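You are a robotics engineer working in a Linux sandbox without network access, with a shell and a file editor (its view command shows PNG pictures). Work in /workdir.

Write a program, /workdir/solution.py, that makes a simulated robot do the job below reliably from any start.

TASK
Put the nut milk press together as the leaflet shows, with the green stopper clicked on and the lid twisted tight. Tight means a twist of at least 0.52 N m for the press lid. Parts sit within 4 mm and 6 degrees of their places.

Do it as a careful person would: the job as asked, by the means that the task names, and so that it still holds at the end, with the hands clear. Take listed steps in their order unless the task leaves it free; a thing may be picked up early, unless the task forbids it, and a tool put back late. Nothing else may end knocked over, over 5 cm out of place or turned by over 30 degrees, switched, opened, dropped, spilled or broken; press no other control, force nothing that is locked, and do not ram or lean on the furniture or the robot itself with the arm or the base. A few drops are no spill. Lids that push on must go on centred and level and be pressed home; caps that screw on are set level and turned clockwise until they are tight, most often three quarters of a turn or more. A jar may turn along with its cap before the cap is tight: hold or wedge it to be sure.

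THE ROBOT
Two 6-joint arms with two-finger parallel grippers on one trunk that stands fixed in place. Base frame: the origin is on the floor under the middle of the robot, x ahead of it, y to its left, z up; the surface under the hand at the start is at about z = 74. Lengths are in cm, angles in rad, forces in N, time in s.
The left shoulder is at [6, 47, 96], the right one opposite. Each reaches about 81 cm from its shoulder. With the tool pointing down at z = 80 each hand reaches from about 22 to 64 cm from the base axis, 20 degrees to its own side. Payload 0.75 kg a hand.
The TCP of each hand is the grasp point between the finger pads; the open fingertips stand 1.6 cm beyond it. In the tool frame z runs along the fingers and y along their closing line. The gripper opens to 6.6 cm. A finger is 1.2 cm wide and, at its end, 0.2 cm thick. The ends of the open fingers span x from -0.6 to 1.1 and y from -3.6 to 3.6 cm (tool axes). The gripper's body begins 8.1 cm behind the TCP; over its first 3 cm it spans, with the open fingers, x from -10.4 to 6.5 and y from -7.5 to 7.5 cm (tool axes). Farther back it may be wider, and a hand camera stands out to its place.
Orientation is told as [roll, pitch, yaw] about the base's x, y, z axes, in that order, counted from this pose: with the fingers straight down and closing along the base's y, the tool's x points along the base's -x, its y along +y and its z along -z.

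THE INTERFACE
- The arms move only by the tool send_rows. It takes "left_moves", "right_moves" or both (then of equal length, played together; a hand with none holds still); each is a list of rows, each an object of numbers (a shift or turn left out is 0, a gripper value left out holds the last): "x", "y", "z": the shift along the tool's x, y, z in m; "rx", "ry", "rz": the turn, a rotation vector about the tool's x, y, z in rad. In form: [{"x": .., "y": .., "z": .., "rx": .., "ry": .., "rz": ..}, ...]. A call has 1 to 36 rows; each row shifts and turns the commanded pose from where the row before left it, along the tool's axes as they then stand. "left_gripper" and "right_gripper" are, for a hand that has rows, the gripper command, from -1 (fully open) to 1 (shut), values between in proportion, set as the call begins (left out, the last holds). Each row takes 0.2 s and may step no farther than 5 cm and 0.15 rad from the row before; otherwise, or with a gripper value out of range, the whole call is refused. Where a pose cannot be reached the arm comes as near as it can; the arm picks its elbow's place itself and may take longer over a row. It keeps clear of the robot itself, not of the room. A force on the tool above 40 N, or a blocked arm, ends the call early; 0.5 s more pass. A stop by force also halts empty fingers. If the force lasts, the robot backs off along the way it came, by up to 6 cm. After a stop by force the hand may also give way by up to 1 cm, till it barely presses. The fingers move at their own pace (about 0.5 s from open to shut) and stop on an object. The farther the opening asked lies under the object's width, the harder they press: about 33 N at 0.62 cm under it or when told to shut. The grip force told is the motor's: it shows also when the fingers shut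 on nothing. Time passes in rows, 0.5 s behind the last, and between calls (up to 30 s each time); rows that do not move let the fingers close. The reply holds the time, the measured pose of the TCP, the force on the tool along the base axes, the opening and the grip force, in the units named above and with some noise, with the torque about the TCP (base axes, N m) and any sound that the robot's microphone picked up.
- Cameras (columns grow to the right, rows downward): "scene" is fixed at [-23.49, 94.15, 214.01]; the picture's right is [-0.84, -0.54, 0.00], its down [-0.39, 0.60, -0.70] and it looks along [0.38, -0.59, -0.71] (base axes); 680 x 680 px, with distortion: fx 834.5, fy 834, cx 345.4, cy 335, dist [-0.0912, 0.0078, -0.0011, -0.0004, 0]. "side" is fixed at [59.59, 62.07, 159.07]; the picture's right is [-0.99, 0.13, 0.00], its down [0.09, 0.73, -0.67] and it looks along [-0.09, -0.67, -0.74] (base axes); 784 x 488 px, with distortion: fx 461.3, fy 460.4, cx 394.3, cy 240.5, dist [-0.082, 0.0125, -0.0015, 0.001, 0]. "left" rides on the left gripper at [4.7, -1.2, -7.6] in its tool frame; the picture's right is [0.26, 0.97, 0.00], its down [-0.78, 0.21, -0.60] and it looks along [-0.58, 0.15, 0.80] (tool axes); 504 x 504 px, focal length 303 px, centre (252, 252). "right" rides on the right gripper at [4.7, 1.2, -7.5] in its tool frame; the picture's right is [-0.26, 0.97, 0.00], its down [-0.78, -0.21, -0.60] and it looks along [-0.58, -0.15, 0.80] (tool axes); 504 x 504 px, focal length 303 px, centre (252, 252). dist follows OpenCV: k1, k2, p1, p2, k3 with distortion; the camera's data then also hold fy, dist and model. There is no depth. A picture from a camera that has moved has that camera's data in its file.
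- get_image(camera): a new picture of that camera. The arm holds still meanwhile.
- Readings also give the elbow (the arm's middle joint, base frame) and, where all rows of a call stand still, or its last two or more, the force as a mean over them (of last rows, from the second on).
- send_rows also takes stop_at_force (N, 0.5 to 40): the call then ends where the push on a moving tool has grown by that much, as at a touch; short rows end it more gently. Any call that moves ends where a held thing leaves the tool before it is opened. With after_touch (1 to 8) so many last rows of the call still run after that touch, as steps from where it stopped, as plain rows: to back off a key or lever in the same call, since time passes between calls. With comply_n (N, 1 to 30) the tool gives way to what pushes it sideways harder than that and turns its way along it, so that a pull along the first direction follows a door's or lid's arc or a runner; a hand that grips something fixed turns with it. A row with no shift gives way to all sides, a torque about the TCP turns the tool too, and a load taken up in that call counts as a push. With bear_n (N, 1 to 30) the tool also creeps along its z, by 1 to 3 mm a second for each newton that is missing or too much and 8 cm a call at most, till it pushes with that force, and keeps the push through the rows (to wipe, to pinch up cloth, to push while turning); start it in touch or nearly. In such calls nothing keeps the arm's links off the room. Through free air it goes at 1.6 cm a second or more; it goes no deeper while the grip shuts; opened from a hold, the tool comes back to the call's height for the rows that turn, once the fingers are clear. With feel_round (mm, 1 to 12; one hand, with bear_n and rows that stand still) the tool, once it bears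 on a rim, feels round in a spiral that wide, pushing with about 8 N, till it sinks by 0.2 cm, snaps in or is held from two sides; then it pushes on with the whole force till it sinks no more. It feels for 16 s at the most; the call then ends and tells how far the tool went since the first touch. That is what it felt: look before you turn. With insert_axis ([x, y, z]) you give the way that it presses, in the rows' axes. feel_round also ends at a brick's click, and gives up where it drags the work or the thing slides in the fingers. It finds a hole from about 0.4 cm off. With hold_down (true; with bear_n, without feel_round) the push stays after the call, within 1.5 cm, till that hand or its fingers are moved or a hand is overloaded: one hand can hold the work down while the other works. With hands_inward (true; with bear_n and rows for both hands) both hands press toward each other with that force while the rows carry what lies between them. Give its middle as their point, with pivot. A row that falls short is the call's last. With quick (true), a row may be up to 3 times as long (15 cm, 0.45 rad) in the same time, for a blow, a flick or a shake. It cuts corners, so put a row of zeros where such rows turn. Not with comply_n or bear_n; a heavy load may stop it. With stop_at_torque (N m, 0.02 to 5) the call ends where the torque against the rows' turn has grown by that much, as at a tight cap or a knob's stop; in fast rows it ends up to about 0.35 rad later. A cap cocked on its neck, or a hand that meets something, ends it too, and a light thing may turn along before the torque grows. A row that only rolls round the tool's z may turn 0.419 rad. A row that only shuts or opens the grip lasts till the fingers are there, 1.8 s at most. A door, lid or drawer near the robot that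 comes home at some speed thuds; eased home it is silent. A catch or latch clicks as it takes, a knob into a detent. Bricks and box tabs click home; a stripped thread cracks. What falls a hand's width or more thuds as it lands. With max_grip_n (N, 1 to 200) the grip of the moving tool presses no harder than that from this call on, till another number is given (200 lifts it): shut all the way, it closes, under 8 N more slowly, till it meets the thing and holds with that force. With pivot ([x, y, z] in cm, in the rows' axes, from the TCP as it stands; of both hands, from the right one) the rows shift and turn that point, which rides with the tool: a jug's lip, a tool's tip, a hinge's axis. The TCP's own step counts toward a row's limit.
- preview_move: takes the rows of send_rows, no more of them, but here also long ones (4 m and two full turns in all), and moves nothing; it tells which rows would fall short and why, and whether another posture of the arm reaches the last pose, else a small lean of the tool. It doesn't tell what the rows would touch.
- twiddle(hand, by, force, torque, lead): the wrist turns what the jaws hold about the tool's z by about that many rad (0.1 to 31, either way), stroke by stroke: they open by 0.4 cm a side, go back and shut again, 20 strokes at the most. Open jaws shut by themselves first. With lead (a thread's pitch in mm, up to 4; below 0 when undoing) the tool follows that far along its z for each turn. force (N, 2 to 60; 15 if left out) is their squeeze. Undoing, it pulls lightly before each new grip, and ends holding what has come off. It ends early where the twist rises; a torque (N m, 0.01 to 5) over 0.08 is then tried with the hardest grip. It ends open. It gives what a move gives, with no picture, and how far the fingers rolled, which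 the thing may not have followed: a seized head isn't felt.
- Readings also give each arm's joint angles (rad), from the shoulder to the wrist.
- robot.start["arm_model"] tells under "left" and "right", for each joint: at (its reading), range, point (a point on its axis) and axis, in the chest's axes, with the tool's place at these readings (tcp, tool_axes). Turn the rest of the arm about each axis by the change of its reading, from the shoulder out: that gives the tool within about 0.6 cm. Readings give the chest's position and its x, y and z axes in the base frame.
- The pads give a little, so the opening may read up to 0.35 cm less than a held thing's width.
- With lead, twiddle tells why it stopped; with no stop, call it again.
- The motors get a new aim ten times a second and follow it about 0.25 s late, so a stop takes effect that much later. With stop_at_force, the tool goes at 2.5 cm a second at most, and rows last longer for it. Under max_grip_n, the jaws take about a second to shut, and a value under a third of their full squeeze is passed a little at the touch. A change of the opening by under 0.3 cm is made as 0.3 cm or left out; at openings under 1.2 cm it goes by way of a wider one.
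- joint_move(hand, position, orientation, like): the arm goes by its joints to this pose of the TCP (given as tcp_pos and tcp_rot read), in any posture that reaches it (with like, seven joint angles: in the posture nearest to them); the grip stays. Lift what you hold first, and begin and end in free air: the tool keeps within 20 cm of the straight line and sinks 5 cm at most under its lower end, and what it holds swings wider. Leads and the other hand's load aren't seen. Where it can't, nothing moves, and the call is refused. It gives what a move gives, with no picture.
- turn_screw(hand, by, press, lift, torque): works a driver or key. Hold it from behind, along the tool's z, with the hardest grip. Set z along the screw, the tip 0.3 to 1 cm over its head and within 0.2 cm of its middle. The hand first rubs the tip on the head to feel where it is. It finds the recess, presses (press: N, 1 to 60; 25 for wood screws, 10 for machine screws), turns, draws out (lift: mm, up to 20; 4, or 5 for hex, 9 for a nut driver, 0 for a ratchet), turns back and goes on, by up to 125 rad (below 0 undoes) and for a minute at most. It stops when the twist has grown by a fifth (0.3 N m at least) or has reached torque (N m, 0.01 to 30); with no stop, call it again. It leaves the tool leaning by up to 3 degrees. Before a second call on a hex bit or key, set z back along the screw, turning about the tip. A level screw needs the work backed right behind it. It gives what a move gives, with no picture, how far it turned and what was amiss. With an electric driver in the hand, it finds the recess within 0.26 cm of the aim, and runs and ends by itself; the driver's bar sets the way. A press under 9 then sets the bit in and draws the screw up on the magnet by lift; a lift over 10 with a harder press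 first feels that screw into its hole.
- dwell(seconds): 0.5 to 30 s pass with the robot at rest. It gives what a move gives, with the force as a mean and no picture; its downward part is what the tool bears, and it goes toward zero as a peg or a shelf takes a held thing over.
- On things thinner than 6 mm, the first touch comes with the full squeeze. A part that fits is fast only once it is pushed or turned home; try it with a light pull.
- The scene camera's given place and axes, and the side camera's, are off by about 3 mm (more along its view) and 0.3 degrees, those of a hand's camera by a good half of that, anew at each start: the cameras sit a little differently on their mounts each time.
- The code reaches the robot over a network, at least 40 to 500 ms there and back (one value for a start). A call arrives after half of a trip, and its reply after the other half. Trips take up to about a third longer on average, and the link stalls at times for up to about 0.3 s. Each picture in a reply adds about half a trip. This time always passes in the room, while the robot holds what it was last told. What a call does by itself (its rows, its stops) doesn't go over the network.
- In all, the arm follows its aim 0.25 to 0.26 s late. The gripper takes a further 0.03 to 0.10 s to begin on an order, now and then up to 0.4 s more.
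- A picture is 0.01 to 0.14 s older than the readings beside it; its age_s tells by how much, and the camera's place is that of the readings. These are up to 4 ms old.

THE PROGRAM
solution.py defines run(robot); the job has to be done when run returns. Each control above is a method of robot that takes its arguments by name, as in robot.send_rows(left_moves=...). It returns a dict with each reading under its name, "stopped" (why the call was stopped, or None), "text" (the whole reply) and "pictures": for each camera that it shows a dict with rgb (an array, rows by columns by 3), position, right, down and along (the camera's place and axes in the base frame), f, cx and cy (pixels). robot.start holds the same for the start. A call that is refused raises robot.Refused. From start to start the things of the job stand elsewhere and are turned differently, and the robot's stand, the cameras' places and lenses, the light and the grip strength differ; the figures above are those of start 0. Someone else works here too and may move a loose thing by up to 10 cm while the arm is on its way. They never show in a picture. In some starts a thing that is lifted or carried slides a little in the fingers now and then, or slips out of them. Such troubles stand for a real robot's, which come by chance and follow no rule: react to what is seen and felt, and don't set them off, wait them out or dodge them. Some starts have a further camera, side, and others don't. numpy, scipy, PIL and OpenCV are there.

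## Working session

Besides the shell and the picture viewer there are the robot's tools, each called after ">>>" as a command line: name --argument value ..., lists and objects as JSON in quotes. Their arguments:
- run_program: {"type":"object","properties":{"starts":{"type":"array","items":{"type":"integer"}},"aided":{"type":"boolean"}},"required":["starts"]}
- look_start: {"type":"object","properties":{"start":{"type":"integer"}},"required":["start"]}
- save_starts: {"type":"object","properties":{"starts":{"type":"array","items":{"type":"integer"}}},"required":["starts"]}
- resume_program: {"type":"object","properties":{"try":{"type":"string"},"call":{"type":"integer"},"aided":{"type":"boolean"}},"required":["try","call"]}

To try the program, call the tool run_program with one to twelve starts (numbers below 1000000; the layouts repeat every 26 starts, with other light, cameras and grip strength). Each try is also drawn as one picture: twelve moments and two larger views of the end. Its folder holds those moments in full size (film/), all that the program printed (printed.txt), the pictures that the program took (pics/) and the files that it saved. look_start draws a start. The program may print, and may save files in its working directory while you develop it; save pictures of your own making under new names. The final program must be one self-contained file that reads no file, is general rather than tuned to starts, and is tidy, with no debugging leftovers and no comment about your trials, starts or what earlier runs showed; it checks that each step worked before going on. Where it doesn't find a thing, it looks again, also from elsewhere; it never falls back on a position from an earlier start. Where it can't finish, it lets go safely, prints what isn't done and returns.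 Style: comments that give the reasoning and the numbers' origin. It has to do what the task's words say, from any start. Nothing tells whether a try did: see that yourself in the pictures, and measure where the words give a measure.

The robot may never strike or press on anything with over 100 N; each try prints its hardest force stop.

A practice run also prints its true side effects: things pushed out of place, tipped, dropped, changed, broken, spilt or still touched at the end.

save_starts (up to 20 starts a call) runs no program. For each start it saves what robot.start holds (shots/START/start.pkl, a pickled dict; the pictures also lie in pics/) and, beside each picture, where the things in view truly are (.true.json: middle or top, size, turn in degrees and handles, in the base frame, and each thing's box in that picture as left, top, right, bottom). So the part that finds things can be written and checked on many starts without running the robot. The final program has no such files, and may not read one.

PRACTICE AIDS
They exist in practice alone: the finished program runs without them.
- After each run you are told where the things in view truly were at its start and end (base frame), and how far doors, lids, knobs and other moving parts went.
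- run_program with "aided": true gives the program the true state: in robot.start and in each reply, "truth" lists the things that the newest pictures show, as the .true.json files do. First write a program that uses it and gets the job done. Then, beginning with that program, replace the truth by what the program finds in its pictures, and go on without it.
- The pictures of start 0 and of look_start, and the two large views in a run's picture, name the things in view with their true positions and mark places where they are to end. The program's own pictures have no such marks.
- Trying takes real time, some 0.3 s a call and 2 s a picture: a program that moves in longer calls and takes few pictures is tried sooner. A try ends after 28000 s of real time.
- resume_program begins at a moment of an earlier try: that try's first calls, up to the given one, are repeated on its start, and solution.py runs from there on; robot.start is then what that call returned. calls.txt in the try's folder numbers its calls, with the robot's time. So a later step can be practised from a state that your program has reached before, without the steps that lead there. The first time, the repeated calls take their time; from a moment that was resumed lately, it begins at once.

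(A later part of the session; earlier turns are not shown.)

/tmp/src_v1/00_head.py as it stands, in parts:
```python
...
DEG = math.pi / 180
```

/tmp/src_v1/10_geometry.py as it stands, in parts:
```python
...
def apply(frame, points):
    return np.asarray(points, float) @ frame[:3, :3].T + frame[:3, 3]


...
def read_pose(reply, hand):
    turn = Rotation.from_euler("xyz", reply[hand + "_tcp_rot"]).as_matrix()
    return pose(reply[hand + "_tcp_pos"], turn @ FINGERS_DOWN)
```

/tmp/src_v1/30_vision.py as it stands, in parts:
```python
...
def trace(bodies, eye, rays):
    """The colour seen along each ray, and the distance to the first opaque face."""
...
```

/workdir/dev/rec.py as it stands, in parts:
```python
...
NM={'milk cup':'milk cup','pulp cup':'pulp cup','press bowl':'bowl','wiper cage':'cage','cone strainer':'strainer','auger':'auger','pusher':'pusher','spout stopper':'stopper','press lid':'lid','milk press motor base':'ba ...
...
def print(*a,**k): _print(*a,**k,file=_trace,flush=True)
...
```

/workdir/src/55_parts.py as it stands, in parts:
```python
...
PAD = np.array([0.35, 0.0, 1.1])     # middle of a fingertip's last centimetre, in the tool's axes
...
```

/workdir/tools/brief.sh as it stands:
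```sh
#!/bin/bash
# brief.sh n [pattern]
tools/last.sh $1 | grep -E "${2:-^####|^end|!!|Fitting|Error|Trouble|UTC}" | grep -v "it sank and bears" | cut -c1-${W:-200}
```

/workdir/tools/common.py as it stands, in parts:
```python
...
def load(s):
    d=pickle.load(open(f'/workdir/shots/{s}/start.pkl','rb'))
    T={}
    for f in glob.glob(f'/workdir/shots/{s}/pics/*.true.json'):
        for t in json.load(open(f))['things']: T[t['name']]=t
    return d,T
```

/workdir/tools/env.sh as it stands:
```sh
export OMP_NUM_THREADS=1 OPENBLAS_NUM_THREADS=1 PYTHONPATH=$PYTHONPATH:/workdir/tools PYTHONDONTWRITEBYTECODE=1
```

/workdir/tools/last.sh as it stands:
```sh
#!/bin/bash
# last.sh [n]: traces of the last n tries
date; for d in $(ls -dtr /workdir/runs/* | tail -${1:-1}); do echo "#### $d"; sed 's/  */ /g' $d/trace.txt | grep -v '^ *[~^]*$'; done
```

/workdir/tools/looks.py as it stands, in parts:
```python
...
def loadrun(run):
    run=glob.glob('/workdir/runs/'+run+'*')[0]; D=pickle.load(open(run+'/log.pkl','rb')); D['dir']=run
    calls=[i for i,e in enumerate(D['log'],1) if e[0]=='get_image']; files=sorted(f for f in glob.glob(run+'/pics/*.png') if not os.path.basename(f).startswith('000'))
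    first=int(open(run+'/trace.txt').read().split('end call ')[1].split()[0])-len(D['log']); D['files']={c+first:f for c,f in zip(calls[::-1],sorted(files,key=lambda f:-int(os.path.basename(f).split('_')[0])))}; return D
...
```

>>> run_program --starts '[1,2,3,4,5,6,7,8]' --aided true

```text
start 1: the program ran to its end; ended at 1029 s after 599 calls; force stops 1, the hardest at 40 N; side effects: press lid is still touched; picture: runs/019_start1/film.png
truly, at the start (base frame, cm): milk cup middle [43.0, -28.3, 78.2], turned -93.0 degrees; pulp cup middle [44.9, 52.0, 78.2], turned -90.0 degrees; press bowl middle [63.9, 43.6, 77.9], turned -90.0 degrees; wiper cage middle [47.9, 41.5, 77.4], turned -90.0 degrees; cone strainer middle [62.8, -14.9, 77.6], turned -93.0 degrees; auger middle [63.1, -28.4, 78.1], turned -93.0 degrees; pusher middle [53.1, -27.9, 77.7], turned -93.0 degrees; spout stopper middle [55.4, 34.1, 75.5], turned -90.0 degrees; press lid middle [49.3, -15.2, 77.8], turned -93.0 degrees; milk press motor base middle [55.5, 13.0, 80.6], turned -90.0 degrees; milk press fittings tray middle [54.0, -20.4, 74.5], turned -93.0 degrees
truly, at the end (base frame, cm): milk cup middle [55.6, 2.8, 79.2], turned -108.0 degrees; pulp cup middle [55.4, 23.4, 79.2], turned -155.0 degrees; press bowl middle [55.4, 13.1, 87.7], turned -91.0 degrees; wiper cage middle [55.4, 13.3, 87.7], turned -90.0 degrees; cone strainer middle [55.3, 13.2, 87.9], turned -36.0 degrees; auger middle [55.5, 13.1, 88.8], turned -30.0 degrees; pusher middle [53.1, -27.9, 77.7], turned -93.0 degrees; spout stopper middle [55.3, 4.2, 87.3], turned -178.0 degrees; press lid middle [55.3, 13.3, 93.5], turned -135.0 degrees; milk press motor base middle [55.5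, 13.0, 80.6], turned -90.0 degrees; brown gift box lid flap middle [31.5, -48.9, 74.1], turned to 0.0 degrees (shut 90.0, open 0.0); milk press leaflet middle [82.0, 13.0, 87.3], turned -90.0 degrees; brown gift box lid middle [31.5, -58.5, 74.1], turned to 0.0 degrees (shut 90.0, open 0.0); brown gift box left lid wing middle [21.5, -58.2, 74.1], turned to 0.0 degrees (shut 90.0, open 0.0); brown gift box right lid wing middle [41.5, -58.2, 74.1], turned to 0.0 degrees (shut 90.0, open 0.0); milk press fittings tray middle [54.0, -20.4, 74.5], turned -93.0 degrees
truly, parts that move: brown gift box lid flap turns from 90 (shut) to 0 (open) degrees: 0 at the start, 0 to 0 on the way, 0 at the end; brown gift box lid turns from 90 (shut) to 0 (open) degrees: 0 at the start, 0 to 0 on the way, 0 at the end; brown gift box left lid wing turns from 90 (shut) to 0 (open) degrees: 0 at the start, 0 to 0 on the way, 0 at the end; brown gift box right lid wing turns from 90 (shut) to 0 (open) degrees: 0 at the start, 0 to 0 on the way, 0 at the end; brown gift box back wall turns from 90 (shut) to 0 (open) degrees: -0 at the start, -0 to -0 on the way, -0 at the end
<run_path>.Trouble: the lid could not be fitted

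start 2: the program ran to its end; ended at 869 s after 448 calls; force stops 0; side effects: none; picture: runs/019_start2/film.png
truly, at the start (base frame, cm): milk cup middle [44.0, -41.4, 78.2], turned -89.0 degrees; pulp cup middle [44.8, 37.9, 78.2], turned -93.0 degrees; press bowl middle [63.3, 28.3, 77.9], turned -93.0 degrees; wiper cage middle [47.2, 27.3, 77.4], turned -93.0 degrees; cone strainer middle [62.8, -26.6, 77.6], turned -89.0 degrees; auger middle [64.0, -40.0, 78.1], turned -89.0 degrees; pusher middle [54.0, -40.2, 77.7], turned -89.0 degrees; spout stopper middle [54.2, 19.3, 75.5], turned -93.0 degrees; press lid middle [49.3, -27.8, 77.8], turned -89.0 degrees; milk press motor base middle [55.5, -2.0, 80.6], turned -90.0 degrees; milk press fittings tray middle [54.4, -32.7, 74.5], turned -89.0 degrees; milk press parts tray middle [54.8, 28.8, 74.5], turned -93.0 degrees
truly, at the end (base frame, cm): milk cup middle [55.5, -12.4, 79.2], turned -59.0 degrees; pulp cup middle [55.5, 8.5, 79.2], turned -154.0 degrees; press bowl middle [55.5, -2.1, 87.5], turned -91.0 degrees; wiper cage middle [55.4, -2.0, 87.5], turned -91.0 degrees; cone strainer middle [55.5, -2.1, 87.7], turned -24.0 degrees; auger middle [55.5, -2.0, 88.6], turned -30.0 degrees; pusher middle [55.6, -2.0, 96.2], turned -83.0 degrees; spout stopper middle [55.3, -11.0, 86.9], turned -148.0 degrees; press lid middle [55.5, -2.1, 93.3], turned 142.0 degrees; milk press fittings tray middle [54.4, -32.7, 74.5], turned -89.0 degrees; milk press parts tray middle [54.8, 28.8, 74.5], turned -93.0 degrees; brown gift box lid flap middle [31.5, -63.9, 74.1], turned to 0.0 degrees (shut 90.0, open 0.0)
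truly, parts that move: brown gift box lid flap turns from 90 (shut) to 0 (open) degrees: 0 at the start, 0 to 0 on the way, 0 at the end; brown gift box lid turns from 90 (shut) to 0 (open) degrees: 0 at the start, 0 to 0 on the way, 0 at the end; brown gift box right lid wing turns from 90 (shut) to 0 (open) degrees: 0 at the start, 0 to 0 on the way, 0 at the end; brown gift box left lid wing turns from 90 (shut) to 0 (open) degrees: 0 at the start, 0 to 0 on the way, 0 at the end

start 3: the program ran to its end; ended at 1083 s after 547 calls; force stops 1, the hardest at 42 N; side effects: none; picture: runs/019_start3/film.png
truly, at the start (base frame, cm): milk cup middle [44.1, -33.1, 78.2], turned -85.0 degrees; pulp cup middle [42.7, 46.3, 78.2], turned -85.0 degrees; press bowl middle [62.4, 39.6, 77.9], turned -85.0 degrees; wiper cage middle [46.6, 36.1, 77.4], turned -85.0 degrees; cone strainer middle [61.8, -17.0, 77.6], turned -85.0 degrees; auger middle [63.9, -30.4, 78.1], turned -85.0 degrees; pusher middle [54.0, -31.2, 77.7], turned -85.0 degrees; spout stopper middle [54.8, 29.3, 75.5], turned -85.0 degrees; press lid middle [48.4, -19.2, 77.8], turned -85.0 degrees; milk press motor base middle [55.5, 8.0, 80.6], turned -90.0 degrees; milk press fittings tray middle [53.8, -23.7, 74.5], turned -85.0 degrees
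truly, at the end (base frame, cm): milk cup middle [55.6, -2.2, 79.2], turned -25.0 degrees; pulp cup middle [55.6, 18.5, 79.2], turned -145.0 degrees; press bowl middle [55.5, 7.9, 87.5], turned -91.0 degrees; wiper cage middle [55.6, 7.8, 87.5], turned -92.0 degrees; cone strainer middle [55.5, 7.9, 87.7], turned -87.0 degrees; auger middle [55.5, 8.0, 88.6], turned 29.0 degrees; pusher middle [55.6, 7.8, 96.2], turned 5.0 degrees; spout stopper middle [55.3, -1.0, 86.9], turned -175.0 degrees; press lid middle [55.5, 7.9, 93.3], turned -97.0 degrees; brown gift box lid flap middle [31.5, -53.9, 74.1], turned to 0.0 degrees (shut 90.0, open 0.0); milk press parts tray middle [53.9, 38.8, 74.5], turned -85.0 degrees; brown gift box lid middle [31.5, -63.5, 74.1], turned to 0.0 degrees (shut 90.0, open 0.0); brown gift box left lid wing middle [21.5, -63.2, 74.1], turned to 0.0 degrees (shut 90.0, open 0.0); milk press fittings tray middle [53.8, -23.7, 74.5], turned -85.0 degrees; brown gift box right lid wing middle [41.6, -63.2, 74.1], turned to 0.0 degrees (shut 90.0, open 0.0); milk press motor base middle [55.5, 8.0, 80.6], turned -90.0 degrees
truly, parts that move: brown gift box lid flap turns from 90 (shut) to 0 (open) degrees: 0 at the start, 0 to 0 on the way, 0 at the end; brown gift box lid turns from 90 (shut) to 0 (open) degrees: 0 at the start, 0 to 0 on the way, 0 at the end; brown gift box left lid wing turns from 90 (shut) to 0 (open) degrees: 0 at the start, 0 to 0 on the way, 0 at the end; brown gift box right lid wing turns from 90 (shut) to 0 (open) degrees: 0 at the start, 0 to 0 on the way, 0 at the end

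start 4: the program ran to its end; ended at 991 s after 567 calls; force stops 1, the hardest at 42 N; side effects: none; picture: runs/019_start4/film.png
truly, at the start (base frame, cm): milk cup middle [42.2, -36.8, 78.2], turned -94.0 degrees; pulp cup middle [44.4, 40.5, 78.2], turned -88.0 degrees; press bowl middle [63.7, 32.7, 77.9], turned -88.0 degrees; wiper cage middle [47.8, 30.1, 77.4], turned -88.0 degrees; cone strainer middle [62.2, -23.7, 77.6], turned -94.0 degrees; auger middle [62.2, -37.2, 78.1], turned -94.0 degrees; pusher middle [52.2, -36.5, 77.7], turned -94.0 degrees; spout stopper middle [55.6, 22.9, 75.5], turned -88.0 degrees; press lid middle [48.6, -23.7, 77.8], turned -94.0 degrees; milk press motor base middle [55.5, 3.0, 80.6], turned -90.0 degrees; milk press parts tray middle [55.2, 32.4, 74.5], turned -88.0 degrees
truly, at the end (base frame, cm): milk cup middle [55.7, -7.5, 79.2], turned -4.0 degrees; pulp cup middle [55.6, 13.3, 79.2], turned -118.0 degrees; press bowl middle [55.5, 2.9, 87.5], turned -91.0 degrees; wiper cage middle [55.6, 2.9, 87.5], turned -94.0 degrees; cone strainer middle [55.5, 2.9, 87.7], turned -43.0 degrees; auger middle [55.5, 3.0, 88.6], turned -90.0 degrees; pusher middle [55.4, 2.9, 96.2], turned -4.0 degrees; spout stopper middle [55.3, -6.0, 86.9], turned -137.0 degrees; press lid middle [55.5, 2.9, 93.3], turned -107.0 degrees; brown gift box lid flap middle [31.5, -58.9, 74.1], turned to 0.0 degrees (shut 90.0, open 0.0); milk press fittings tray middle [53.3, -29.1, 74.5], turned -94.0 degrees; milk press parts tray middle [55.2, 32.4, 74.5], turned -88.0 degrees; brown gift box lid middle [31.5, -68.5, 74.1], turned to 0.0 degrees (shut 90.0, open 0.0); brown gift box right lid wing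 middle [41.6, -68.2, 74.1], turned to 0.0 degrees (shut 90.0, open 0.0)
truly, parts that move: brown gift box lid flap turns from 90 (shut) to 0 (open) degrees: 0 at the start, 0 to 0 on the way, 0 at the end; brown gift box lid turns from 90 (shut) to 0 (open) degrees: 0 at the start, 0 to 0 on the way, 0 at the end; brown gift box right lid wing turns from 90 (shut) to 0 (open) degrees: 0 at the start, 0 to 0 on the way, 0 at the end; brown gift box left lid wing turns from 90 (shut) to 0 (open) degrees: 0 at the start, 0 to 0 on the way, 0 at the end; brown gift box right back ear turns from 90 (shut) to 0 (open) degrees: 0 at the start, 0 to 0 on the way, 0 at the end

start 5: the program ran to its end; ended at 1405 s after 640 calls; force stops 2, the hardest at 42 N; side effects: press lid is still touched; picture: runs/019_start5/film.png
truly, at the start (base frame, cm): milk cup middle [43.5, -33.0, 78.2], turned -88.0 degrees; pulp cup middle [42.3, 46.2, 78.2], turned -86.0 degrees; press bowl middle [61.9, 39.2, 77.9], turned -86.0 degrees; wiper cage middle [46.1, 36.0, 77.4], turned -86.0 degrees; cone strainer middle [62.0, -17.9, 77.6], turned -88.0 degrees; auger middle [63.4, -31.4, 78.1], turned -88.0 degrees; pusher middle [53.4, -31.7, 77.7], turned -88.0 degrees; spout stopper middle [54.2, 29.1, 75.5], turned -86.0 degrees; press lid middle [48.5, -19.4, 77.8], turned -88.0 degrees; milk press motor base middle [55.5, 8.0, 80.6], turned -90.0 degrees; milk press fittings tray middle [53.7, -24.2, 74.5], turned -88.0 degrees
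truly, at the end (base frame, cm): milk cup middle [55.6, -2.2, 79.2], turned -29.0 degrees; pulp cup middle [55.6, 18.5, 79.2], turned -146.0 degrees; press bowl middle [38.8, 2.3, 77.5], turned 96.0 degrees; wiper cage middle [38.8, 2.4, 77.5], turned 96.0 degrees; cone strainer middle [38.8, 2.2, 77.7], turned 86.0 degrees; auger middle [38.4, 2.5, 78.6], turned 33.0 degrees; pusher middle [53.4, -31.7, 77.7], turned -88.0 degrees; spout stopper middle [38.0, 11.1, 76.9], turned 11.0 degrees; press lid middle [38.8, 2.3, 83.3], turned 56.0 degrees; milk press motor base middle [55.5, 8.0, 80.6], turned -90.0 degrees; milk press fittings tray middle [53.7, -24.2, 74.5], turned -88.0 degrees; brown gift box lid flap middle [31.5, -53.9, 74.1], turned to 0.0 degrees (shut 90.0, open 0.0); milk press parts tray middle [53.4, 38.6, 74.5], turned -86.0 degrees; milk press leaflet middle [81.4, 7.5, 87.3], turned -91.0 degrees; brown gift box lid middle [31.5, -63.5, 74.1], turned to 0.0 degrees (shut 90.0, open 0.0); brown gift box left lid wing middle [21.5, -63.2, 74.1], turned to 0.0 degrees (shut 90.0, open 0.0)
truly, parts that move: brown gift box lid flap turns from 90 (shut) to 0 (open) degrees: 0 at the start, 0 to 0 on the way, 0 at the end; brown gift box lid turns from 90 (shut) to 0 (open) degrees: 0 at the start, 0 to 0 on the way, 0 at the end; brown gift box left lid wing turns from 90 (shut) to 0 (open) degrees: 0 at the start, 0 to 0 on the way, 0 at the end; brown gift box right lid wing turns from 90 (shut) to 0 (open) degrees: 0 at the start, 0 to 0 on the way, 0 at the end
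<run_path>.Trouble: the lid could not be fitted

start 6: the program ran to its end; ended at 936 s after 544 calls; force stops 2, the hardest at 44 N; side effects: press lid is still touched; picture: runs/019_start6/film.png
truly, at the start (base frame, cm): milk cup middle [44.1, -49.0, 78.2], turned -85.0 degrees; pulp cup middle [43.8, 30.9, 78.2], turned -89.0 degrees; press bowl middle [63.0, 22.8, 77.9], turned -89.0 degrees; wiper cage middle [47.1, 20.5, 77.4], turned -89.0 degrees; cone strainer middle [61.8, -32.9, 77.6], turned -85.0 degrees; auger middle [64.0, -46.3, 78.1], turned -85.0 degrees; pusher middle [54.0, -47.2, 77.7], turned -85.0 degrees; spout stopper middle [54.7, 13.1, 75.5], turned -89.0 degrees; press lid middle [48.4, -35.1, 77.8], turned -85.0 degrees; milk press motor base middle [55.5, -7.0, 80.6], turned -90.0 degrees; milk press fittings tray middle [53.8, -39.6, 74.5], turned -85.0 degrees; milk press parts tray middle [54.5, 22.6, 74.5], turned -89.0 degrees; brown gift box lid flap middle [31.5, -68.9, 74.1], turned to 0.0 degrees (shut 90.0, open 0.0)
truly, at the end (base frame, cm): milk cup middle [55.6, -17.5, 79.2], turned -25.0 degrees; pulp cup middle [55.5, 3.4, 79.2], turned -67.0 degrees; press bowl middle [39.2, -2.0, 77.5], turned -87.0 degrees; wiper cage middle [39.2, -2.0, 77.5], turned -84.0 degrees; cone strainer middle [39.1, -2.0, 77.7], turned -24.0 degrees; auger middle [39.4, -1.8, 78.6], turned -20.0 degrees; pusher middle [54.0, -47.2, 77.7], turned -85.0 degrees; spout stopper middle [39.7, -10.9, 76.9], turned -134.0 degrees; press lid middle [39.2, -2.0, 83.3], turned -123.0 degrees; milk press motor base middle [55.5, -7.0, 80.6], turned -90.0 degrees; milk press parts tray middle [54.5, 22.7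, 74.5], turned -89.0 degrees; milk press fittings tray middle [53.8, -39.6, 74.5], turned -85.0 degrees; milk press leaflet middle [82.7, -7.4, 87.3], turned -90.0 degrees
truly, parts that move: brown gift box lid flap turns from 90 (shut) to 0 (open) degrees: 0 at the start, 0 to 0 on the way, 0 at the end; brown gift box lid turns from 90 (shut) to 0 (open) degrees: 0 at the start, 0 to 0 on the way, 0 at the end; brown gift box right lid wing turns from 90 (shut) to 0 (open) degrees: 0 at the start, 0 to 0 on the way, 0 at the end; brown gift box left lid wing turns from 90 (shut) to 0 (open) degrees: 0 at the start, 0 to 0 on the way, 0 at the end
<run_path>.Trouble: the lid could not be fitted

start 7: the program ran to its end; ended at 839 s after 458 calls; force stops 0; side effects: none; picture: runs/019_start7/film.png
truly, at the start (base frame, cm): milk cup middle [43.8, -41.3, 78.2], turned -89.0 degrees; pulp cup middle [43.8, 36.8, 78.2], turned -92.0 degrees; press bowl middle [62.4, 27.6, 77.9], turned -92.0 degrees; wiper cage middle [46.3, 26.2, 77.4], turned -92.0 degrees; cone strainer middle [62.6, -26.5, 77.6], turned -89.0 degrees; auger middle [63.8, -40.0, 78.1], turned -89.0 degrees; pusher middle [53.8, -40.1, 77.7], turned -89.0 degrees; spout stopper middle [53.5, 18.4, 75.5], turned -92.0 degrees; press lid middle [49.1, -27.7, 77.8], turned -89.0 degrees; milk press motor base middle [55.5, -2.0, 80.6], turned -90.0 degrees; milk press fittings tray middle [54.2, -32.6, 74.5], turned -89.0 degrees; brown gift box lid flap middle [31.5, -63.9, 74.1], turned to 0.0 degrees (shut 90.0, open 0.0)
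truly, at the end (base frame, cm): milk cup middle [55.6, -12.4, 79.2], turned -59.0 degrees; pulp cup middle [55.6, 8.6, 79.2], turned -108.0 degrees; press bowl middle [55.5, -2.0, 87.5], turned -91.0 degrees; wiper cage middle [55.6, -1.9, 87.5], turned -88.0 degrees; cone strainer middle [55.6, -2.1, 87.7], turned -32.0 degrees; auger middle [55.5, -2.0, 88.6], turned -32.0 degrees; pusher middle [55.5, -2.1, 96.2], turned -83.0 degrees; spout stopper middle [55.4, -10.9, 86.9], turned -123.0 degrees; press lid middle [55.5, -2.0, 93.3], turned 141.0 degrees; milk press fittings tray middle [54.2, -32.6, 74.5], turned -89.0 degrees; milk press parts tray middle [53.9, 27.9, 74.5], turned -92.0 degrees; brown gift box lid flap middle [31.5, -63.9, 74.1], turned to 0.0 degrees (shut 90.0, open 0.0)
truly, parts that move: brown gift box lid flap turns from 90 (shut) to 0 (open) degrees: 0 at the start, 0 to 0 on the way, 0 at the end; brown gift box lid turns from 90 (shut) to 0 (open) degrees: 0 at the start, 0 to 0 on the way, 0 at the end; brown gift box right lid wing turns from 90 (shut) to 0 (open) degrees: 0 at the start, 0 to 0 on the way, 0 at the end; brown gift box left lid wing turns from 90 (shut) to 0 (open) degrees: 0 at the start, 0 to 0 on the way, 0 at the end

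start 8: the program ran to its end; ended at 1291 s after 704 calls; force stops 1, the hardest at 62 N; side effects: none; picture: runs/019_start8/film.png
truly, at the start (base frame, cm): milk cup middle [43.3, -45.4, 78.2], turned -92.0 degrees; pulp cup middle [42.8, 31.3, 78.2], turned -87.0 degrees; press bowl middle [62.2, 23.7, 77.9], turned -87.0 degrees; wiper cage middle [46.3, 21.0, 77.4], turned -87.0 degrees; cone strainer middle [62.8, -31.6, 77.6], turned -92.0 degrees; auger middle [63.4, -45.1, 78.1], turned -92.0 degrees; pusher middle [53.4, -44.7, 77.7], turned -92.0 degrees; spout stopper middle [54.1, 13.8, 75.5], turned -87.0 degrees; press lid middle [49.3, -32.1, 77.8], turned -92.0 degrees; milk press motor base middle [55.5, -7.0, 80.6], turned -90.0 degrees
truly, at the end (base frame, cm): milk cup middle [55.6, -17.3, 79.2], turned -32.0 degrees; pulp cup middle [55.4, 3.5, 79.2], turned -73.0 degrees; press bowl middle [44.0, -3.0, 79.7], turned -97.0 degrees; wiper cage middle [43.9, -3.0, 79.6], turned -97.0 degrees; cone strainer middle [43.7, -3.0, 79.8], turned 65.0 degrees; auger middle [42.2, -2.7, 79.2], turned 32.0 degrees; pusher middle [53.4, -44.7, 77.7], turned -92.0 degrees; spout stopper middle [43.4, -11.3, 82.9], turned -100.0 degrees; press lid middle [38.2, -2.1, 80.1], turned -102.0 degrees; brown gift box lid flap middle [31.5, -68.9, 74.1], turned to 0.0 degrees (shut 90.0, open 0.0); milk press parts tray middle [53.7, 23.3, 74.5], turned -87.0 degrees; milk press fittings tray middle [54.1, -37.3, 74.5], turned -92.0 degrees; brown gift box left lid wing middle [21.5, -78.2, 74.1], turned to 0.0 degrees (shut 90.0, open 0.0); brown gift box lid middle [31.5, -78.5, 74.1], turned to 0.0 degrees (shut 90.0,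 open 0.0)
truly, parts that move: brown gift box lid flap turns from 90 (shut) to 0 (open) degrees: 0 at the start, 0 to 0 on the way, 0 at the end; brown gift box lid turns from 90 (shut) to 0 (open) degrees: 0 at the start, 0 to 0 on the way, 0 at the end; brown gift box right lid wing turns from 90 (shut) to 0 (open) degrees: 0 at the start, 0 to 0 on the way, 0 at the end; brown gift box left lid wing turns from 90 (shut) to 0 (open) degrees: 0 at the start, 0 to 0 on the way, 0 at the end
<run_path>.Trouble: the lid could not be fitted
```

```bash
cd /workdir && W=150 tools/brief.sh 8 | grep -v "the right went\|torque grew\|heard: snap'\]"
```

```text
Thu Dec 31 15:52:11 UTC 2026
#### /workdir/runs/019_start2
 !! call 256 ['stopped in row 5 (right hand): the held thing left the tool']
Fitting the auger: the right arm's move ended early (stopped in row 5 (right hand): the held thing left the tool; the commanded pose is now the measur
end call 448 t 869 cpu 119 wall 1383 in calls 1183
#### /workdir/runs/019_start7
Fitting the stopper: the fingers missed the stopper.
end call 458 t 839 cpu 130 wall 1401 in calls 1186
#### /workdir/runs/019_start3
Fitting the auger: the auger does not sit as it should.
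 !! call 443 ['stopped in row 10 (left hand): the force on the tool passed its limit at 42 N (the readings are from after the stop)']
Fitting the lid: the left arm's move ended early (stopped in row 10 (left hand): the force on the tool passed its limit at 42 N (the readings are from
end call 547 t 1083 cpu 131 wall 1746 in calls 1527
#### /workdir/runs/019_start4
 !! call 370 ['stopped in row 4 (left hand): the held thing left the tool']
 !! call 392 ['stopped in row 10 (left hand): the force on the tool passed its limit at 42 N (the readings are from after the stop)']
Fitting the lid: the left arm's move ended early (stopped in row 10 (left hand): the force on the tool passed its limit at 42 N (the readings are from
end call 567 t 991 cpu 119 wall 1829 in calls 1628
#### /workdir/runs/019_start1
 !! call 87 ['stopped in row 3 (left hand): the held thing left the tool']
Fitting the bowl: the left arm's move ended early (stopped in row 3 (left hand): the held thing left the tool; the commanded pose is now the measured 
Fitting the auger: the auger does not sit as it should.
Fitting the lid: the lid is not where it was.
Fitting the lid: the lid is not where it was.
Fitting the lid: the lid is not where it was.
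Fitting the lid: the lid is not where it was.
 !! call 552 ['stopped in row 29 (left hand): the held thing left the tool']
 !! call 576 ['stopped in row 30 (left hand): the held thing left the tool']
 !! call 599 ['stopped in row 8 (left hand): the force on the tool passed its limit at 40 N (the readings are from after the stop)']
Fitting the lid: the left arm's move ended early (stopped in row 8 (left hand): the force on the tool passed its limit at 40 N (the readings are from 
 raise Trouble(f"the {name} could not be fitted")
<run_path>.Trouble: the lid could not be fitted
end call 599 t 1029 cpu 148 wall 1783 in calls 1547
#### /workdir/runs/019_start6
 !! call 23 ['stopped in row 20 (left hand): the held thing left the tool']
Fitting the pulp cup: the left arm's move ended early (stopped in row 20 (left hand): the held thing left the tool; the commanded pose is now the meas
Fitting the lid: the lid does not sit as it should.
 !! call 488 ['stopped in row 24 (right hand): the held thing left the tool']
 !! call 499 ['stopped in row 11 (right hand): the force on the tool passed its limit at 43 N (the readings are from after the stop)']
Fitting the lid: the right arm's move ended early (stopped in row 11 (right hand): the force on the tool passed its limit at 43 N (the readings are fr
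 !! call 530 ['stopped in row 5 (right hand): the arm was blocked']
Fitting the lid: the right arm's move ended early (stopped in row 5 (right hand): the arm was blocked; the commanded pose is now the measured one).
 !! call 536 ['stopped in row 10 (right hand): the arm was blocked']
Fitting the lid: the right arm's move ended early (stopped in row 10 (right hand): the arm was blocked; the commanded pose is now the measured one).
 !! call 544 ['stopped in row 4 (right hand): the force on the tool passed its limit at 44 N (the readings are from after the stop)']
Fitting the lid: the right arm's move ended early (stopped in row 4 (right hand): the force on the tool passed its limit at 44 N (the readings are fro
 raise Trouble(f"the {name} could not be fitted")
<run_path>.Trouble: the lid could not be fitted
end call 544 t 936 cpu 119 wall 1926 in calls 1729
#### /workdir/runs/019_start8
Fitting the bowl: the bowl does not sit as it should.
Fitting the strainer: the strainer is not in the hand as it should be.
Fitting the strainer: the strainer is not in the hand as it should be.
Fitting the lid: the lid does not get tight.
Fitting the lid: the lid is not in the hand as it should be.
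 !! call 671 ['stopped in row 8 (right hand): the arm was blocked']
Fitting the lid: the right arm's move ended early (stopped in row 8 (right hand): the arm was blocked; the commanded pose is now the measured one).
 !! call 676 ['stopped in row 6 (right hand): the force on the tool passed its limit at 62 N (the readings are from after the stop)']
Fitting the lid: the right arm's move ended early (stopped in row 6 (right hand): the force on the tool passed its limit at 62 N (the readings are fro
 !! call 683 ['heard: thud']
 !! call 704 ["right hand out of reach, approached as far as the arm can: row 14 (row 14: the arm would meet the robot's body; short by 0.5 cm an"]
Fitting the lid: the right arm's move ended early (out of reach).
 raise Trouble(f"the {name} could not be fitted")
<run_path>.Trouble: the lid could not be fitted
end call 704 t 1291 cpu 158 wall 2593 in calls 2354
#### /workdir/runs/019_start5
 !! call 422 ['stopped in row 22 (left hand): the held thing left the tool']
Fitting the lid: the fingers missed the lid.
 !! call 514 ["left hand out of reach, approached as far as the arm can: row 1 (row 1: the arm can't take that pose from this posture; short by 0"]
Fitting the lid: the lid does not go in.
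 !! call 626 ['stopped in row 8 (left hand): the arm was blocked']
Fitting the lid: the left arm's move ended early (stopped in row 8 (left hand): the arm was blocked; the commanded pose is now the measured one).
 !! call 633 ['stopped in row 9 (left hand): the force on the tool passed its limit at 42 N (the readings are from after the stop)']
Fitting the lid: the left arm's move ended early (stopped in row 9 (left hand): the force on the tool passed its limit at 42 N (the readings are from 
 !! call 640 ['stopped in row 7 (left hand): the force on the tool passed its limit at 42 N (the readings are from after the stop)']
Fitting the lid: the left arm's move ended early (stopped in row 7 (left hand): the force on the tool passed its limit at 42 N (the readings are from 
 raise Trouble(f"the {name} could not be fitted")
<run_path>.Trouble: the lid could not be fitted
end call 640 t 1404 cpu 145 wall 2892 in calls 2665
```

```bash
cd /workdir && cat > tools/lid.sh <<'E'
#!/bin/bash
sed -n '/strokes/,$p' runs/$1/trace.txt | grep -E "strokes|exert|twist|grip|SEAT|Fitting|!!" | sed 's/  */ /g; s/, / /g; s/exert 8//; s/stopped in //; s/(the readings.*//; s/\([ [-]\)0\./\1./g' | sed -n "${2:-1,30}p" | cut -c1-100
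E
chmod +x tools/lid.sh; for s in 3 ; do echo "# $s"; tools/lid.sh 019_start$s 1,22; done; echo "# 4"; tools/lid.sh 019_start4 1,14;  echo "# 6"; tools/lid.sh 019_start6 1,28; grep -h -m1 strokes runs/019*/trace.txt
```

```text
# 3
 strokes left [ 45. . -75.]
 [379] grip left 5.81 F 30.8
 [380]  [-1.1 3.2 4.9] .35 [-.07 .26 .04] yaw -6.1
 [381]  [-.7 1.0 7.6] .29 [-.46 -.28 -.18] yaw -6.1
 [382]  [-1.0 3.1 6.1] .25 [-.28 -.25 .02] yaw -6.1
 [384] twist x51 [-.06 -.05 .14] [-5.3 1.8 4.8] yaw -79.8
 [391] grip left 5.74 F 30.8
 [392]  [-.9 -.2 9.5] .25 [-.02 -.04 .07] yaw -6.0
 [393]  [1.5 -.7 9.0] .32 [-.22 .0 .12] yaw -6.0
 [394]  [-.7 2.9 6.2] .37 [-.27 -.21 .11] yaw -6.1
 !! call 396 ['row 4 (left hand): the torque grew by the amount asked']
 [396] twist x51 [.1 .28 -.17] [2.1 -.2 .7] yaw -45.9
 [405] grip left 5.81 F 30.6
 [406]  [-3.4 .2 9.2] .25 [-.04 -.08 .13] yaw -6.3
 [407]  [-.4 1.7 7.3] .38 [-.33 .06 .03] yaw -6.3
 [408]  [-1.0 1.2 7.2] .28 [-.31 .14 -.01] yaw -6.3
 !! call 410 ['row 4 (left hand): the torque grew by the amount asked']
 [410] twist x51 [-.07 -.07 -.05] [-.4 -.5 2.7] yaw -45.6
 [417] grip left 5.77 F 31.0
 [418]  [1.0 .1 5.4] .39 [-.1 .12 .31] yaw -5.8
 [419]  [-1.2 2.1 7.0] .56 [.01 -.1 .38] yaw -5.9
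 [420]  [.2 .2 8.6] .63 [-.14 -.06 .37] yaw -5.9
# 4
 strokes left [ 45. -15. -75.]
 [324] grip left 5.81 F 33.2
 [325]  [-1.0 -.5 8.1] .28 [-.16 .17 .06] yaw -17.9
 [326]  [.4 4.3 3.9] .31 [-.25 -.18 -.01] yaw -17.9
 [327]  [1.3 -3.0 11.5] .25 [-.04 .12 .18] yaw -18.2
 [329] twist x41 [-.16 -.19 .12] [-5.2 3.7 5.3] yaw -77.3
 [338] grip left 5.75 F 32.6
 [339]  [-2.1 3.1 4.8] .34 [-.44 -.13 -.13] yaw -18.3
 [340]  [-3.1 .7 9.7] .25 [-.28 -.25 .11] yaw -18.4
 [341]  [.4 .9 9.7] .36 [-.4 .33 -.1] yaw -18.3
 !! call 343 ['row 20 (left hand): the torque grew by the amount asked']
 [343] twist x41 [.28 .03 .02] [-.1 1.0 5.2] yaw -73.4
 [352] grip left 5.81 F 33.1
 [353]  [-4.3 3.8 5.8] .25 [-.37 -.21 -.1] yaw -18.1
# 6
 strokes right [45. 75. .]
 [329] grip right 5.79 F 30.8
 [330]  [-2.7 .2 6.5] .38 [-.01 -.37 -.1] yaw 78.4
 [331]  [-3.5 -2.4 9.1] .25 [.21 -.27 .05] yaw 78.2
 [332]  [-.2 -.4 7.6] .3 [.11 -.3 -.07] yaw 78.2
 [334] twist x51 [.21 .09 .13] [-6.4 -6.8 5.1] yaw 3.7
 [342] grip right 5.82 F 30.9
 [343]  [.1 -.2 7.6] .25 [.16 -.12 .16] yaw 78.9
 [344]  [-2.3 -.2 6.4] .41 [-.14 -.3 .04] yaw 78.8
 [345]  [-3.1 -.5 5.4] .29 [.17 -.37 -.14] yaw 78.7
 !! call 347 ['row 4 (right hand): the torque grew by the amount asked']
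 [347] twist x52 [-.24 .17 -.1] [2.6 1.8 .8] yaw 39.5
 [354] grip right 5.81 F 30.8
 [355]  [-1.2 -.5 6.1] .44 [-.14 -.32 .0] yaw 78.8
 [356]  [-3.1 -1.3 7.8] .25 [.11 -.24 .03] yaw 78.7
 [357]  [.8 -1.6 9.4] .28 [.03 -.29 .05] yaw 78.7
 !! call 359 ['row 8 (right hand): the torque grew by the amount asked']
 [359] twist x52 [-.1 .0 -.09] [2.4 1.6 -.3] yaw 37.2
 [366] grip right 5.82 F 30.6
 [367]  [.6 -.7 9.9] .4 [.21 -.09 .24] yaw 78.3
 [368]  [-4.0 1.0 3.3] .49 [.2 -.43 .02] yaw 78.2
 [369]  [3.0 -1.1 10.7] .27 [-.1 -.39 .04] yaw 78.0
 !! call 370 ['row 4 (right hand): the torque grew by the amount asked']
 [370] twist x51 [.11 -.2 -.01] [-1.3 -1.1 -3.1] yaw 77.4
 [378] grip right 5.82 F 31.2
 [379]  [-1.1 -1.6 8.9] .36 [-.24 -.11 .06] yaw 78.8
 [380]  [-1.4 .8 6.5] .31 [-.04 -.48 -.06] yaw 78.7
 [381]  [-1.4 -1.7 7.9] .25 [-.02 -.22 .01] yaw 78.8
  strokes left [ 45.  15. -75.]
  strokes right [45. 60. 15.]
  strokes left [ 45.   0. -75.]
  strokes left [ 45. -15. -75.]
  strokes left [ 45.   0. -75.]
  strokes right [45. 75.  0.]
  strokes right [45. 60. 15.]
  strokes right [45. 75.  0.]
```

```bash
cd /workdir && . tools/env.sh; echo "# 3"; tools/lid.sh 019_start3 23,42; echo "# 4"; tools/lid.sh 019_start4 15,28; cat > /tmp/t.py <<'E'
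import pickle,glob
for f in sorted(glob.glob('/workdir/runs/019*/log.pkl'))+['/workdir/runs/016_start0/log.pkl']:
    L=pickle.load(open(f,'rb'))['log']; T=[]
    for i,(k,a,r) in enumerate(L,1):
        for t in r.get('truth',[]):
            if t['name']=='press lid' and 93<t['centre'][2]<94.5 and (not T or T[-1][1:]!=(t['centre'][2],int(t['yaw']))): T.append((i,t['centre'][2],int(t['yaw'])))
    print(f[14:24],*T[:5])
E
python3 /tmp/t.py
```

```text
# 3
 [421]  [.9 -.9 8.0] .62 [-.32 .16 .44] yaw -5.9
 [422]  [-2.4 5.5 4.6] .69 [-.21 -.27 .27] yaw -5.9
 [423]  [-1.8 -1.3 10.5] .52 [.01 -.27 .62] yaw -6.0
 [424]  [-2.2 4.1 5.3] .87 [-.32 -.2 .28] yaw -6.1
 [425]  [1.6 -1.8 9.7] .53 [-.39 -.04 .33] yaw -6.1
 [426]  [.9 -1.2 9.5] .58 [.15 .07 .65] yaw -6.1
 [427]  [.8 1.6 6.1] .9 [-.36 -.11 .48] yaw -6.2
 [428]  [-3.0 2.9 8.1] .73 [-.08 -.2 .63] yaw -6.3
 [429]  [-1.0 -.5 10.2] .88 [-.24 .16 .62] yaw -6.4
 [430]  [-.3 4.1 3.4] .87 [-.6 -.23 .15] yaw -6.5
 [432] twist x51 [-.05 -.13 .04] [-13.5 14.0 12.0] yaw -80.1
 !! call 443 ['row 10 (left hand): the force on the tool passed its limit at 42 N 
Fitting the lid: the left arm's move ended early (row 10 (left hand): the force on the tool passed i
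 SEAT lid True [ .06 -.03 -.21] true [55.5 7.9 93.3]
 strokes left [ 45. . -75.]
 [462] grip left 5.77 F 31.0
 [463]  [1.5 1.5 4.2] .38 [-.21 .01 .1] yaw -6.6
 [464]  [-.6 .3 7.8] .35 [-.16 -.15 .17] yaw -6.6
 [465]  [-.6 -.2 8.8] .42 [-.08 -.05 .21] yaw -6.7
 !! call 467 ['row 4 (left hand): the torque grew by the amount asked']
# 4
 [354]  [2.7 -1.8 11.4] .25 [.03 -.01 .26] yaw -18.2
 [355]  [-1.5 4.2 4.1] .51 [-.4 -.23 .02] yaw -18.2
 [357] twist x41 [-.08 .03 -.14] [-14.1 15.3 12.6] yaw -76.5
 [364] grip left 5.81 F 33.3
 [365]  [-1.7 1.8 9.0] .36 [-.25 .18 .01] yaw -17.6
 [366]  [-1.4 3.3 8.0] .26 [-.37 -.02 -.12] yaw -17.6
 [367]  [-.8 1.7 4.1] .25 [-.12 -.27 .06] yaw -17.9
 [369] twist x41 [-.01 -.14 .37] [-13.6 12.8 10.1] yaw -74.9
 !! call 370 ['row 4 (left hand): the held thing left the tool']
 [377] grip left 5.81 F 32.6
 [378]  [-1.4 2.4 7.8] .25 [-.31 .01 -.04] yaw -18.6
 [379]  [-2.3 2.3 6.3] .25 [-.09 -.26 .08] yaw -18.5
 [380]  [.2 .2 8.4] .33 [-.44 .2 -.15] yaw -18.5
 [382] twist x41 [.04 -.29 .51] [-12.9 13.6 11.6] yaw -75.2
019_start1 (487, 94.3, -17) (488, 94.4, -18) (490, 93.9, -18) (492, 94.0, -18) (493, 93.7, -18)
019_start2 (320, 94.4, -102) (321, 94.4, -101) (322, 94.1, -102) (323, 93.8, -101) (324, 93.6, -102)
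019_start3 (367, 93.9, 20) (368, 93.6, 20) (383, 93.5, -18) (384, 93.4, -54) (385, 93.4, -55)
019_start4 (309, 94.1, 12) (310, 93.7, 12) (312, 93.6, 12) (328, 93.5, -18) (329, 93.4, -47)
019_start5 (367, 93.7, -13) (368, 93.6, -13) (380, 93.6, -14) (383, 93.5, -51) (384, 93.4, -88)
019_start6 (317, 93.7, -9) (318, 93.6, -9) (333, 93.5, -47) (334, 93.4, -84) (346, 93.3, -121)
019_start7 (317, 94.0, -102) (318, 93.6, -102) (327, 94.2, -101) (328, 93.6, -101) (341, 93.7, -101)
019_start8 (461, 93.6, -31) (477, 93.5, -69) (478, 93.4, -105) (479, 93.4, -106) (485, 93.4, -105)
016_start0 (337, 93.6, -20) (350, 93.6, -21) (351, 93.6, -23) (352, 93.7, -23) (353, 93.5, -60)
```

```bash
cd /workdir && . tools/env.sh; cat > tools/lidcalls.py <<'E'
from looks import *
D=loadrun(sys.argv[1]); first=int(open(D['dir']+'/trace.txt').read().split('end call ')[1].split()[0])-len(D['log'])
for i,(k,a,r) in enumerate(D['log'],first+1):
    if any(int(x.split('-')[0])<=i<=int(x.split('-')[-1]) for x in sys.argv[2:]) and k=='send_rows':
        h='left' if 'left_moves' in a else 'right'; t={NM.get(x['name']):x for x in r.get('truth',[])}; T=read_pose(r,h)
        print(i,len(a[h+'_moves']),apply(T,PAD).round(1),(np.array(r[h+'_tcp_rot'])/DEG).round(0),'F',np.array(r[h+'_force']).round(0),'M',r[h+'_torque'][2],'w',r[h+'_gripper_width'],*[f"{n} {t[n]['centre']} {t[n]['yaw']:.0f}/{t[n]['tilt']}" for n in('lid',) if n in t],t.get('bowl',{}).get('yaw'),'STOP'*bool(r['stopped']))
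E
(python3 tools/lidcalls.py 019_start4 324 328-329 342-343 352 355-358 364 368-370; echo; python3 tools/lidcalls.py 019_start3 395-396 408-410 430-432; echo;  python3 tools/lidcalls.py 019_start6 346-347 357-359) | sed 's/  */ /g; s/, / /g; s/\. / /g; s/\.\]/]/g'
```

```text
324 1 [55.2 2.6 95.4] [ 2 -46 -18] F [-3 3 4] M 0.03 w 5.81 lid [55.5 2.9 93.6] 12/0 -90.0 
328 21 [55.1 2.9 95.1] [ 3 -45 -48] F [ 4 -3 3] M 0.06 w 5.81 lid [55.4 3.0 93.5] -18/0 -90.0 
329 20 [55.3 3 94.8] [ 2 -43 -77] F [-5 4 5] M 0.12 w 5.78 lid [55.5 2.9 93.4] -47/0 -91.0 
342 21 [55.2 2.9 95.2] [ 3 -45 -48] F [ 2 -2 2] M 0.07 w 5.75 lid [55.5 3.0 93.4] -77/0 -91.0 
343 20 [55.4 2.9 94.9] [ 2 -44 -73] F [-0 1 5] M 0.02 w 5.75 lid [55.6 2.9 93.4] -104/1 -91.0 STOP
352 1 [55.2 2.6 95.5] [ 3 -46 -18] F [-1 1 4] M 0.0 w 5.81 lid [55.5 2.9 93.3] -104/0 -91.0 
355 4 [55.2 2.6 95.5] [ 3 -46 -18] F [-2 4 4] M 0.02 w 5.81 lid [55.5 2.9 93.3] -104/0 -91.0 
356 21 [55.1 3.1 95.5] [ 0 -45 -44] F [-4 4 9] M 0.74 w 5.68 lid [55.9 2.7 93.6] -105/3 -91.0 
357 20 [56 4.1 95.5] [ 2 -44 -76] F [-14 15 13] M -0.14 w 4.73 lid [56.6 2.1 93.9] -106/8 -92.0 
358 5 [56 4.2 95.6] [ 3 -43 -78] F [-2 2 2] M -0.4 w 4.56 lid [56.5 2.1 94.0] -106/8 -92.0 
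364 1 [55.3 2.6 95.2] [ 2 -46 -18] F [-3 2 5] M 0.11 w 5.81 lid [55.6 2.9 93.3] -104/0 -90.0 
368 21 [55.1 3.2 95 ] [ 0 -44 -44] F [-6 3 6] M 0.69 w 5.68 lid [55.9 2.7 93.5] -106/2 -91.0 
369 20 [56 4.1 95.2] [ 1 -43 -75] F [-14 13 10] M 0.37 w 4.79 lid [56.7 2.1 94.0] -107/8 -92.0 
370 4 [56.8 5.1 95.3] [ 2 -43 -75] F [ 3 1 -1] M 0.03 w 0.0 lid [55.2 2.5 93.6] -106/3 -91.0 STOP

395 26 [55.3 8.2 95 ] [ 4 -45 -43] F [ 6 -5 2] M 0.08 w 5.74 lid [55.4 8.2 93.4] -92/0 -90.0 
396 25 [55.3 8.3 95.1] [ 4 -45 -46] F [ 2 -0 1] M -0.17 w 5.74 lid [55.4 8.2 93.4] -95/1 -90.0 STOP
408 4 [55.3 8 95.1] [ 4 -45 -6] F [-1 1 7] M -0.01 w 5.81 lid [55.5 8.1 93.3] -95/0 -91.0 
409 26 [55.2 8.4 94.8] [ 3 -44 -41] F [-1 0 3] M 0.53 w 5.77 lid [55.5 8.1 93.3] -96/0 -91.0 
410 25 [55.2 8.4 94.8] [ 3 -44 -46] F [-0 -0 3] M -0.05 w 5.74 lid [55.5 8.1 93.3] -96/0 -91.0 STOP
430 5 [55.4 7.9 95 ] [ 4 -45 -6] F [-0 4 3] M 0.15 w 5.77 lid [55.5 8.0 93.3] -97/0 -91.0 
431 26 [55.3 8.5 95.1] [ 2 -45 -40] F [-1 1 5] M 0.67 w 5.71 lid [56.0 7.9 93.6] -97/4 -91.0 
432 25 [56.4 9.7 95.4] [ 5 -44 -80] F [-14 14 12] M 0.04 w 4.17 lid [56.9 7.1 94.1] -98/9 -92.0 

346 26 [55.1 -6.5 95.6] [ -3 -47 43] F [7 5 1] M 0.1 w 5.82 lid [55.5 -7.1 93.3] -121/0 -91.0 
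347 26 [55 -6.4 95.6] [ -3 -47 39] F [3 2 1] M -0.1 w 5.82 lid [55.5 -7.1 93.3] -124/0 -91.0 STOP
357 4 [55.5 -6.8 95 ] [ -4 -45 79] F [ 1 -2 9] M 0.05 w 5.81 lid [55.5 -7.1 93.3] -124/0 -90.0 
358 26 [55.3 -6.2 96.1] [ -6 -48 46] F [9 6 3] M 0.39 w 5.55 lid [54.7 -7.7 93.8] -126/6 -92.0 
359 26 [55.4 -6.1 96.2] [ -6 -48 37] F [ 2 2 -0] M -0.09 w 5.38 lid [54.6 -7.7 93.9] -126/7 -92.0 STOP
```

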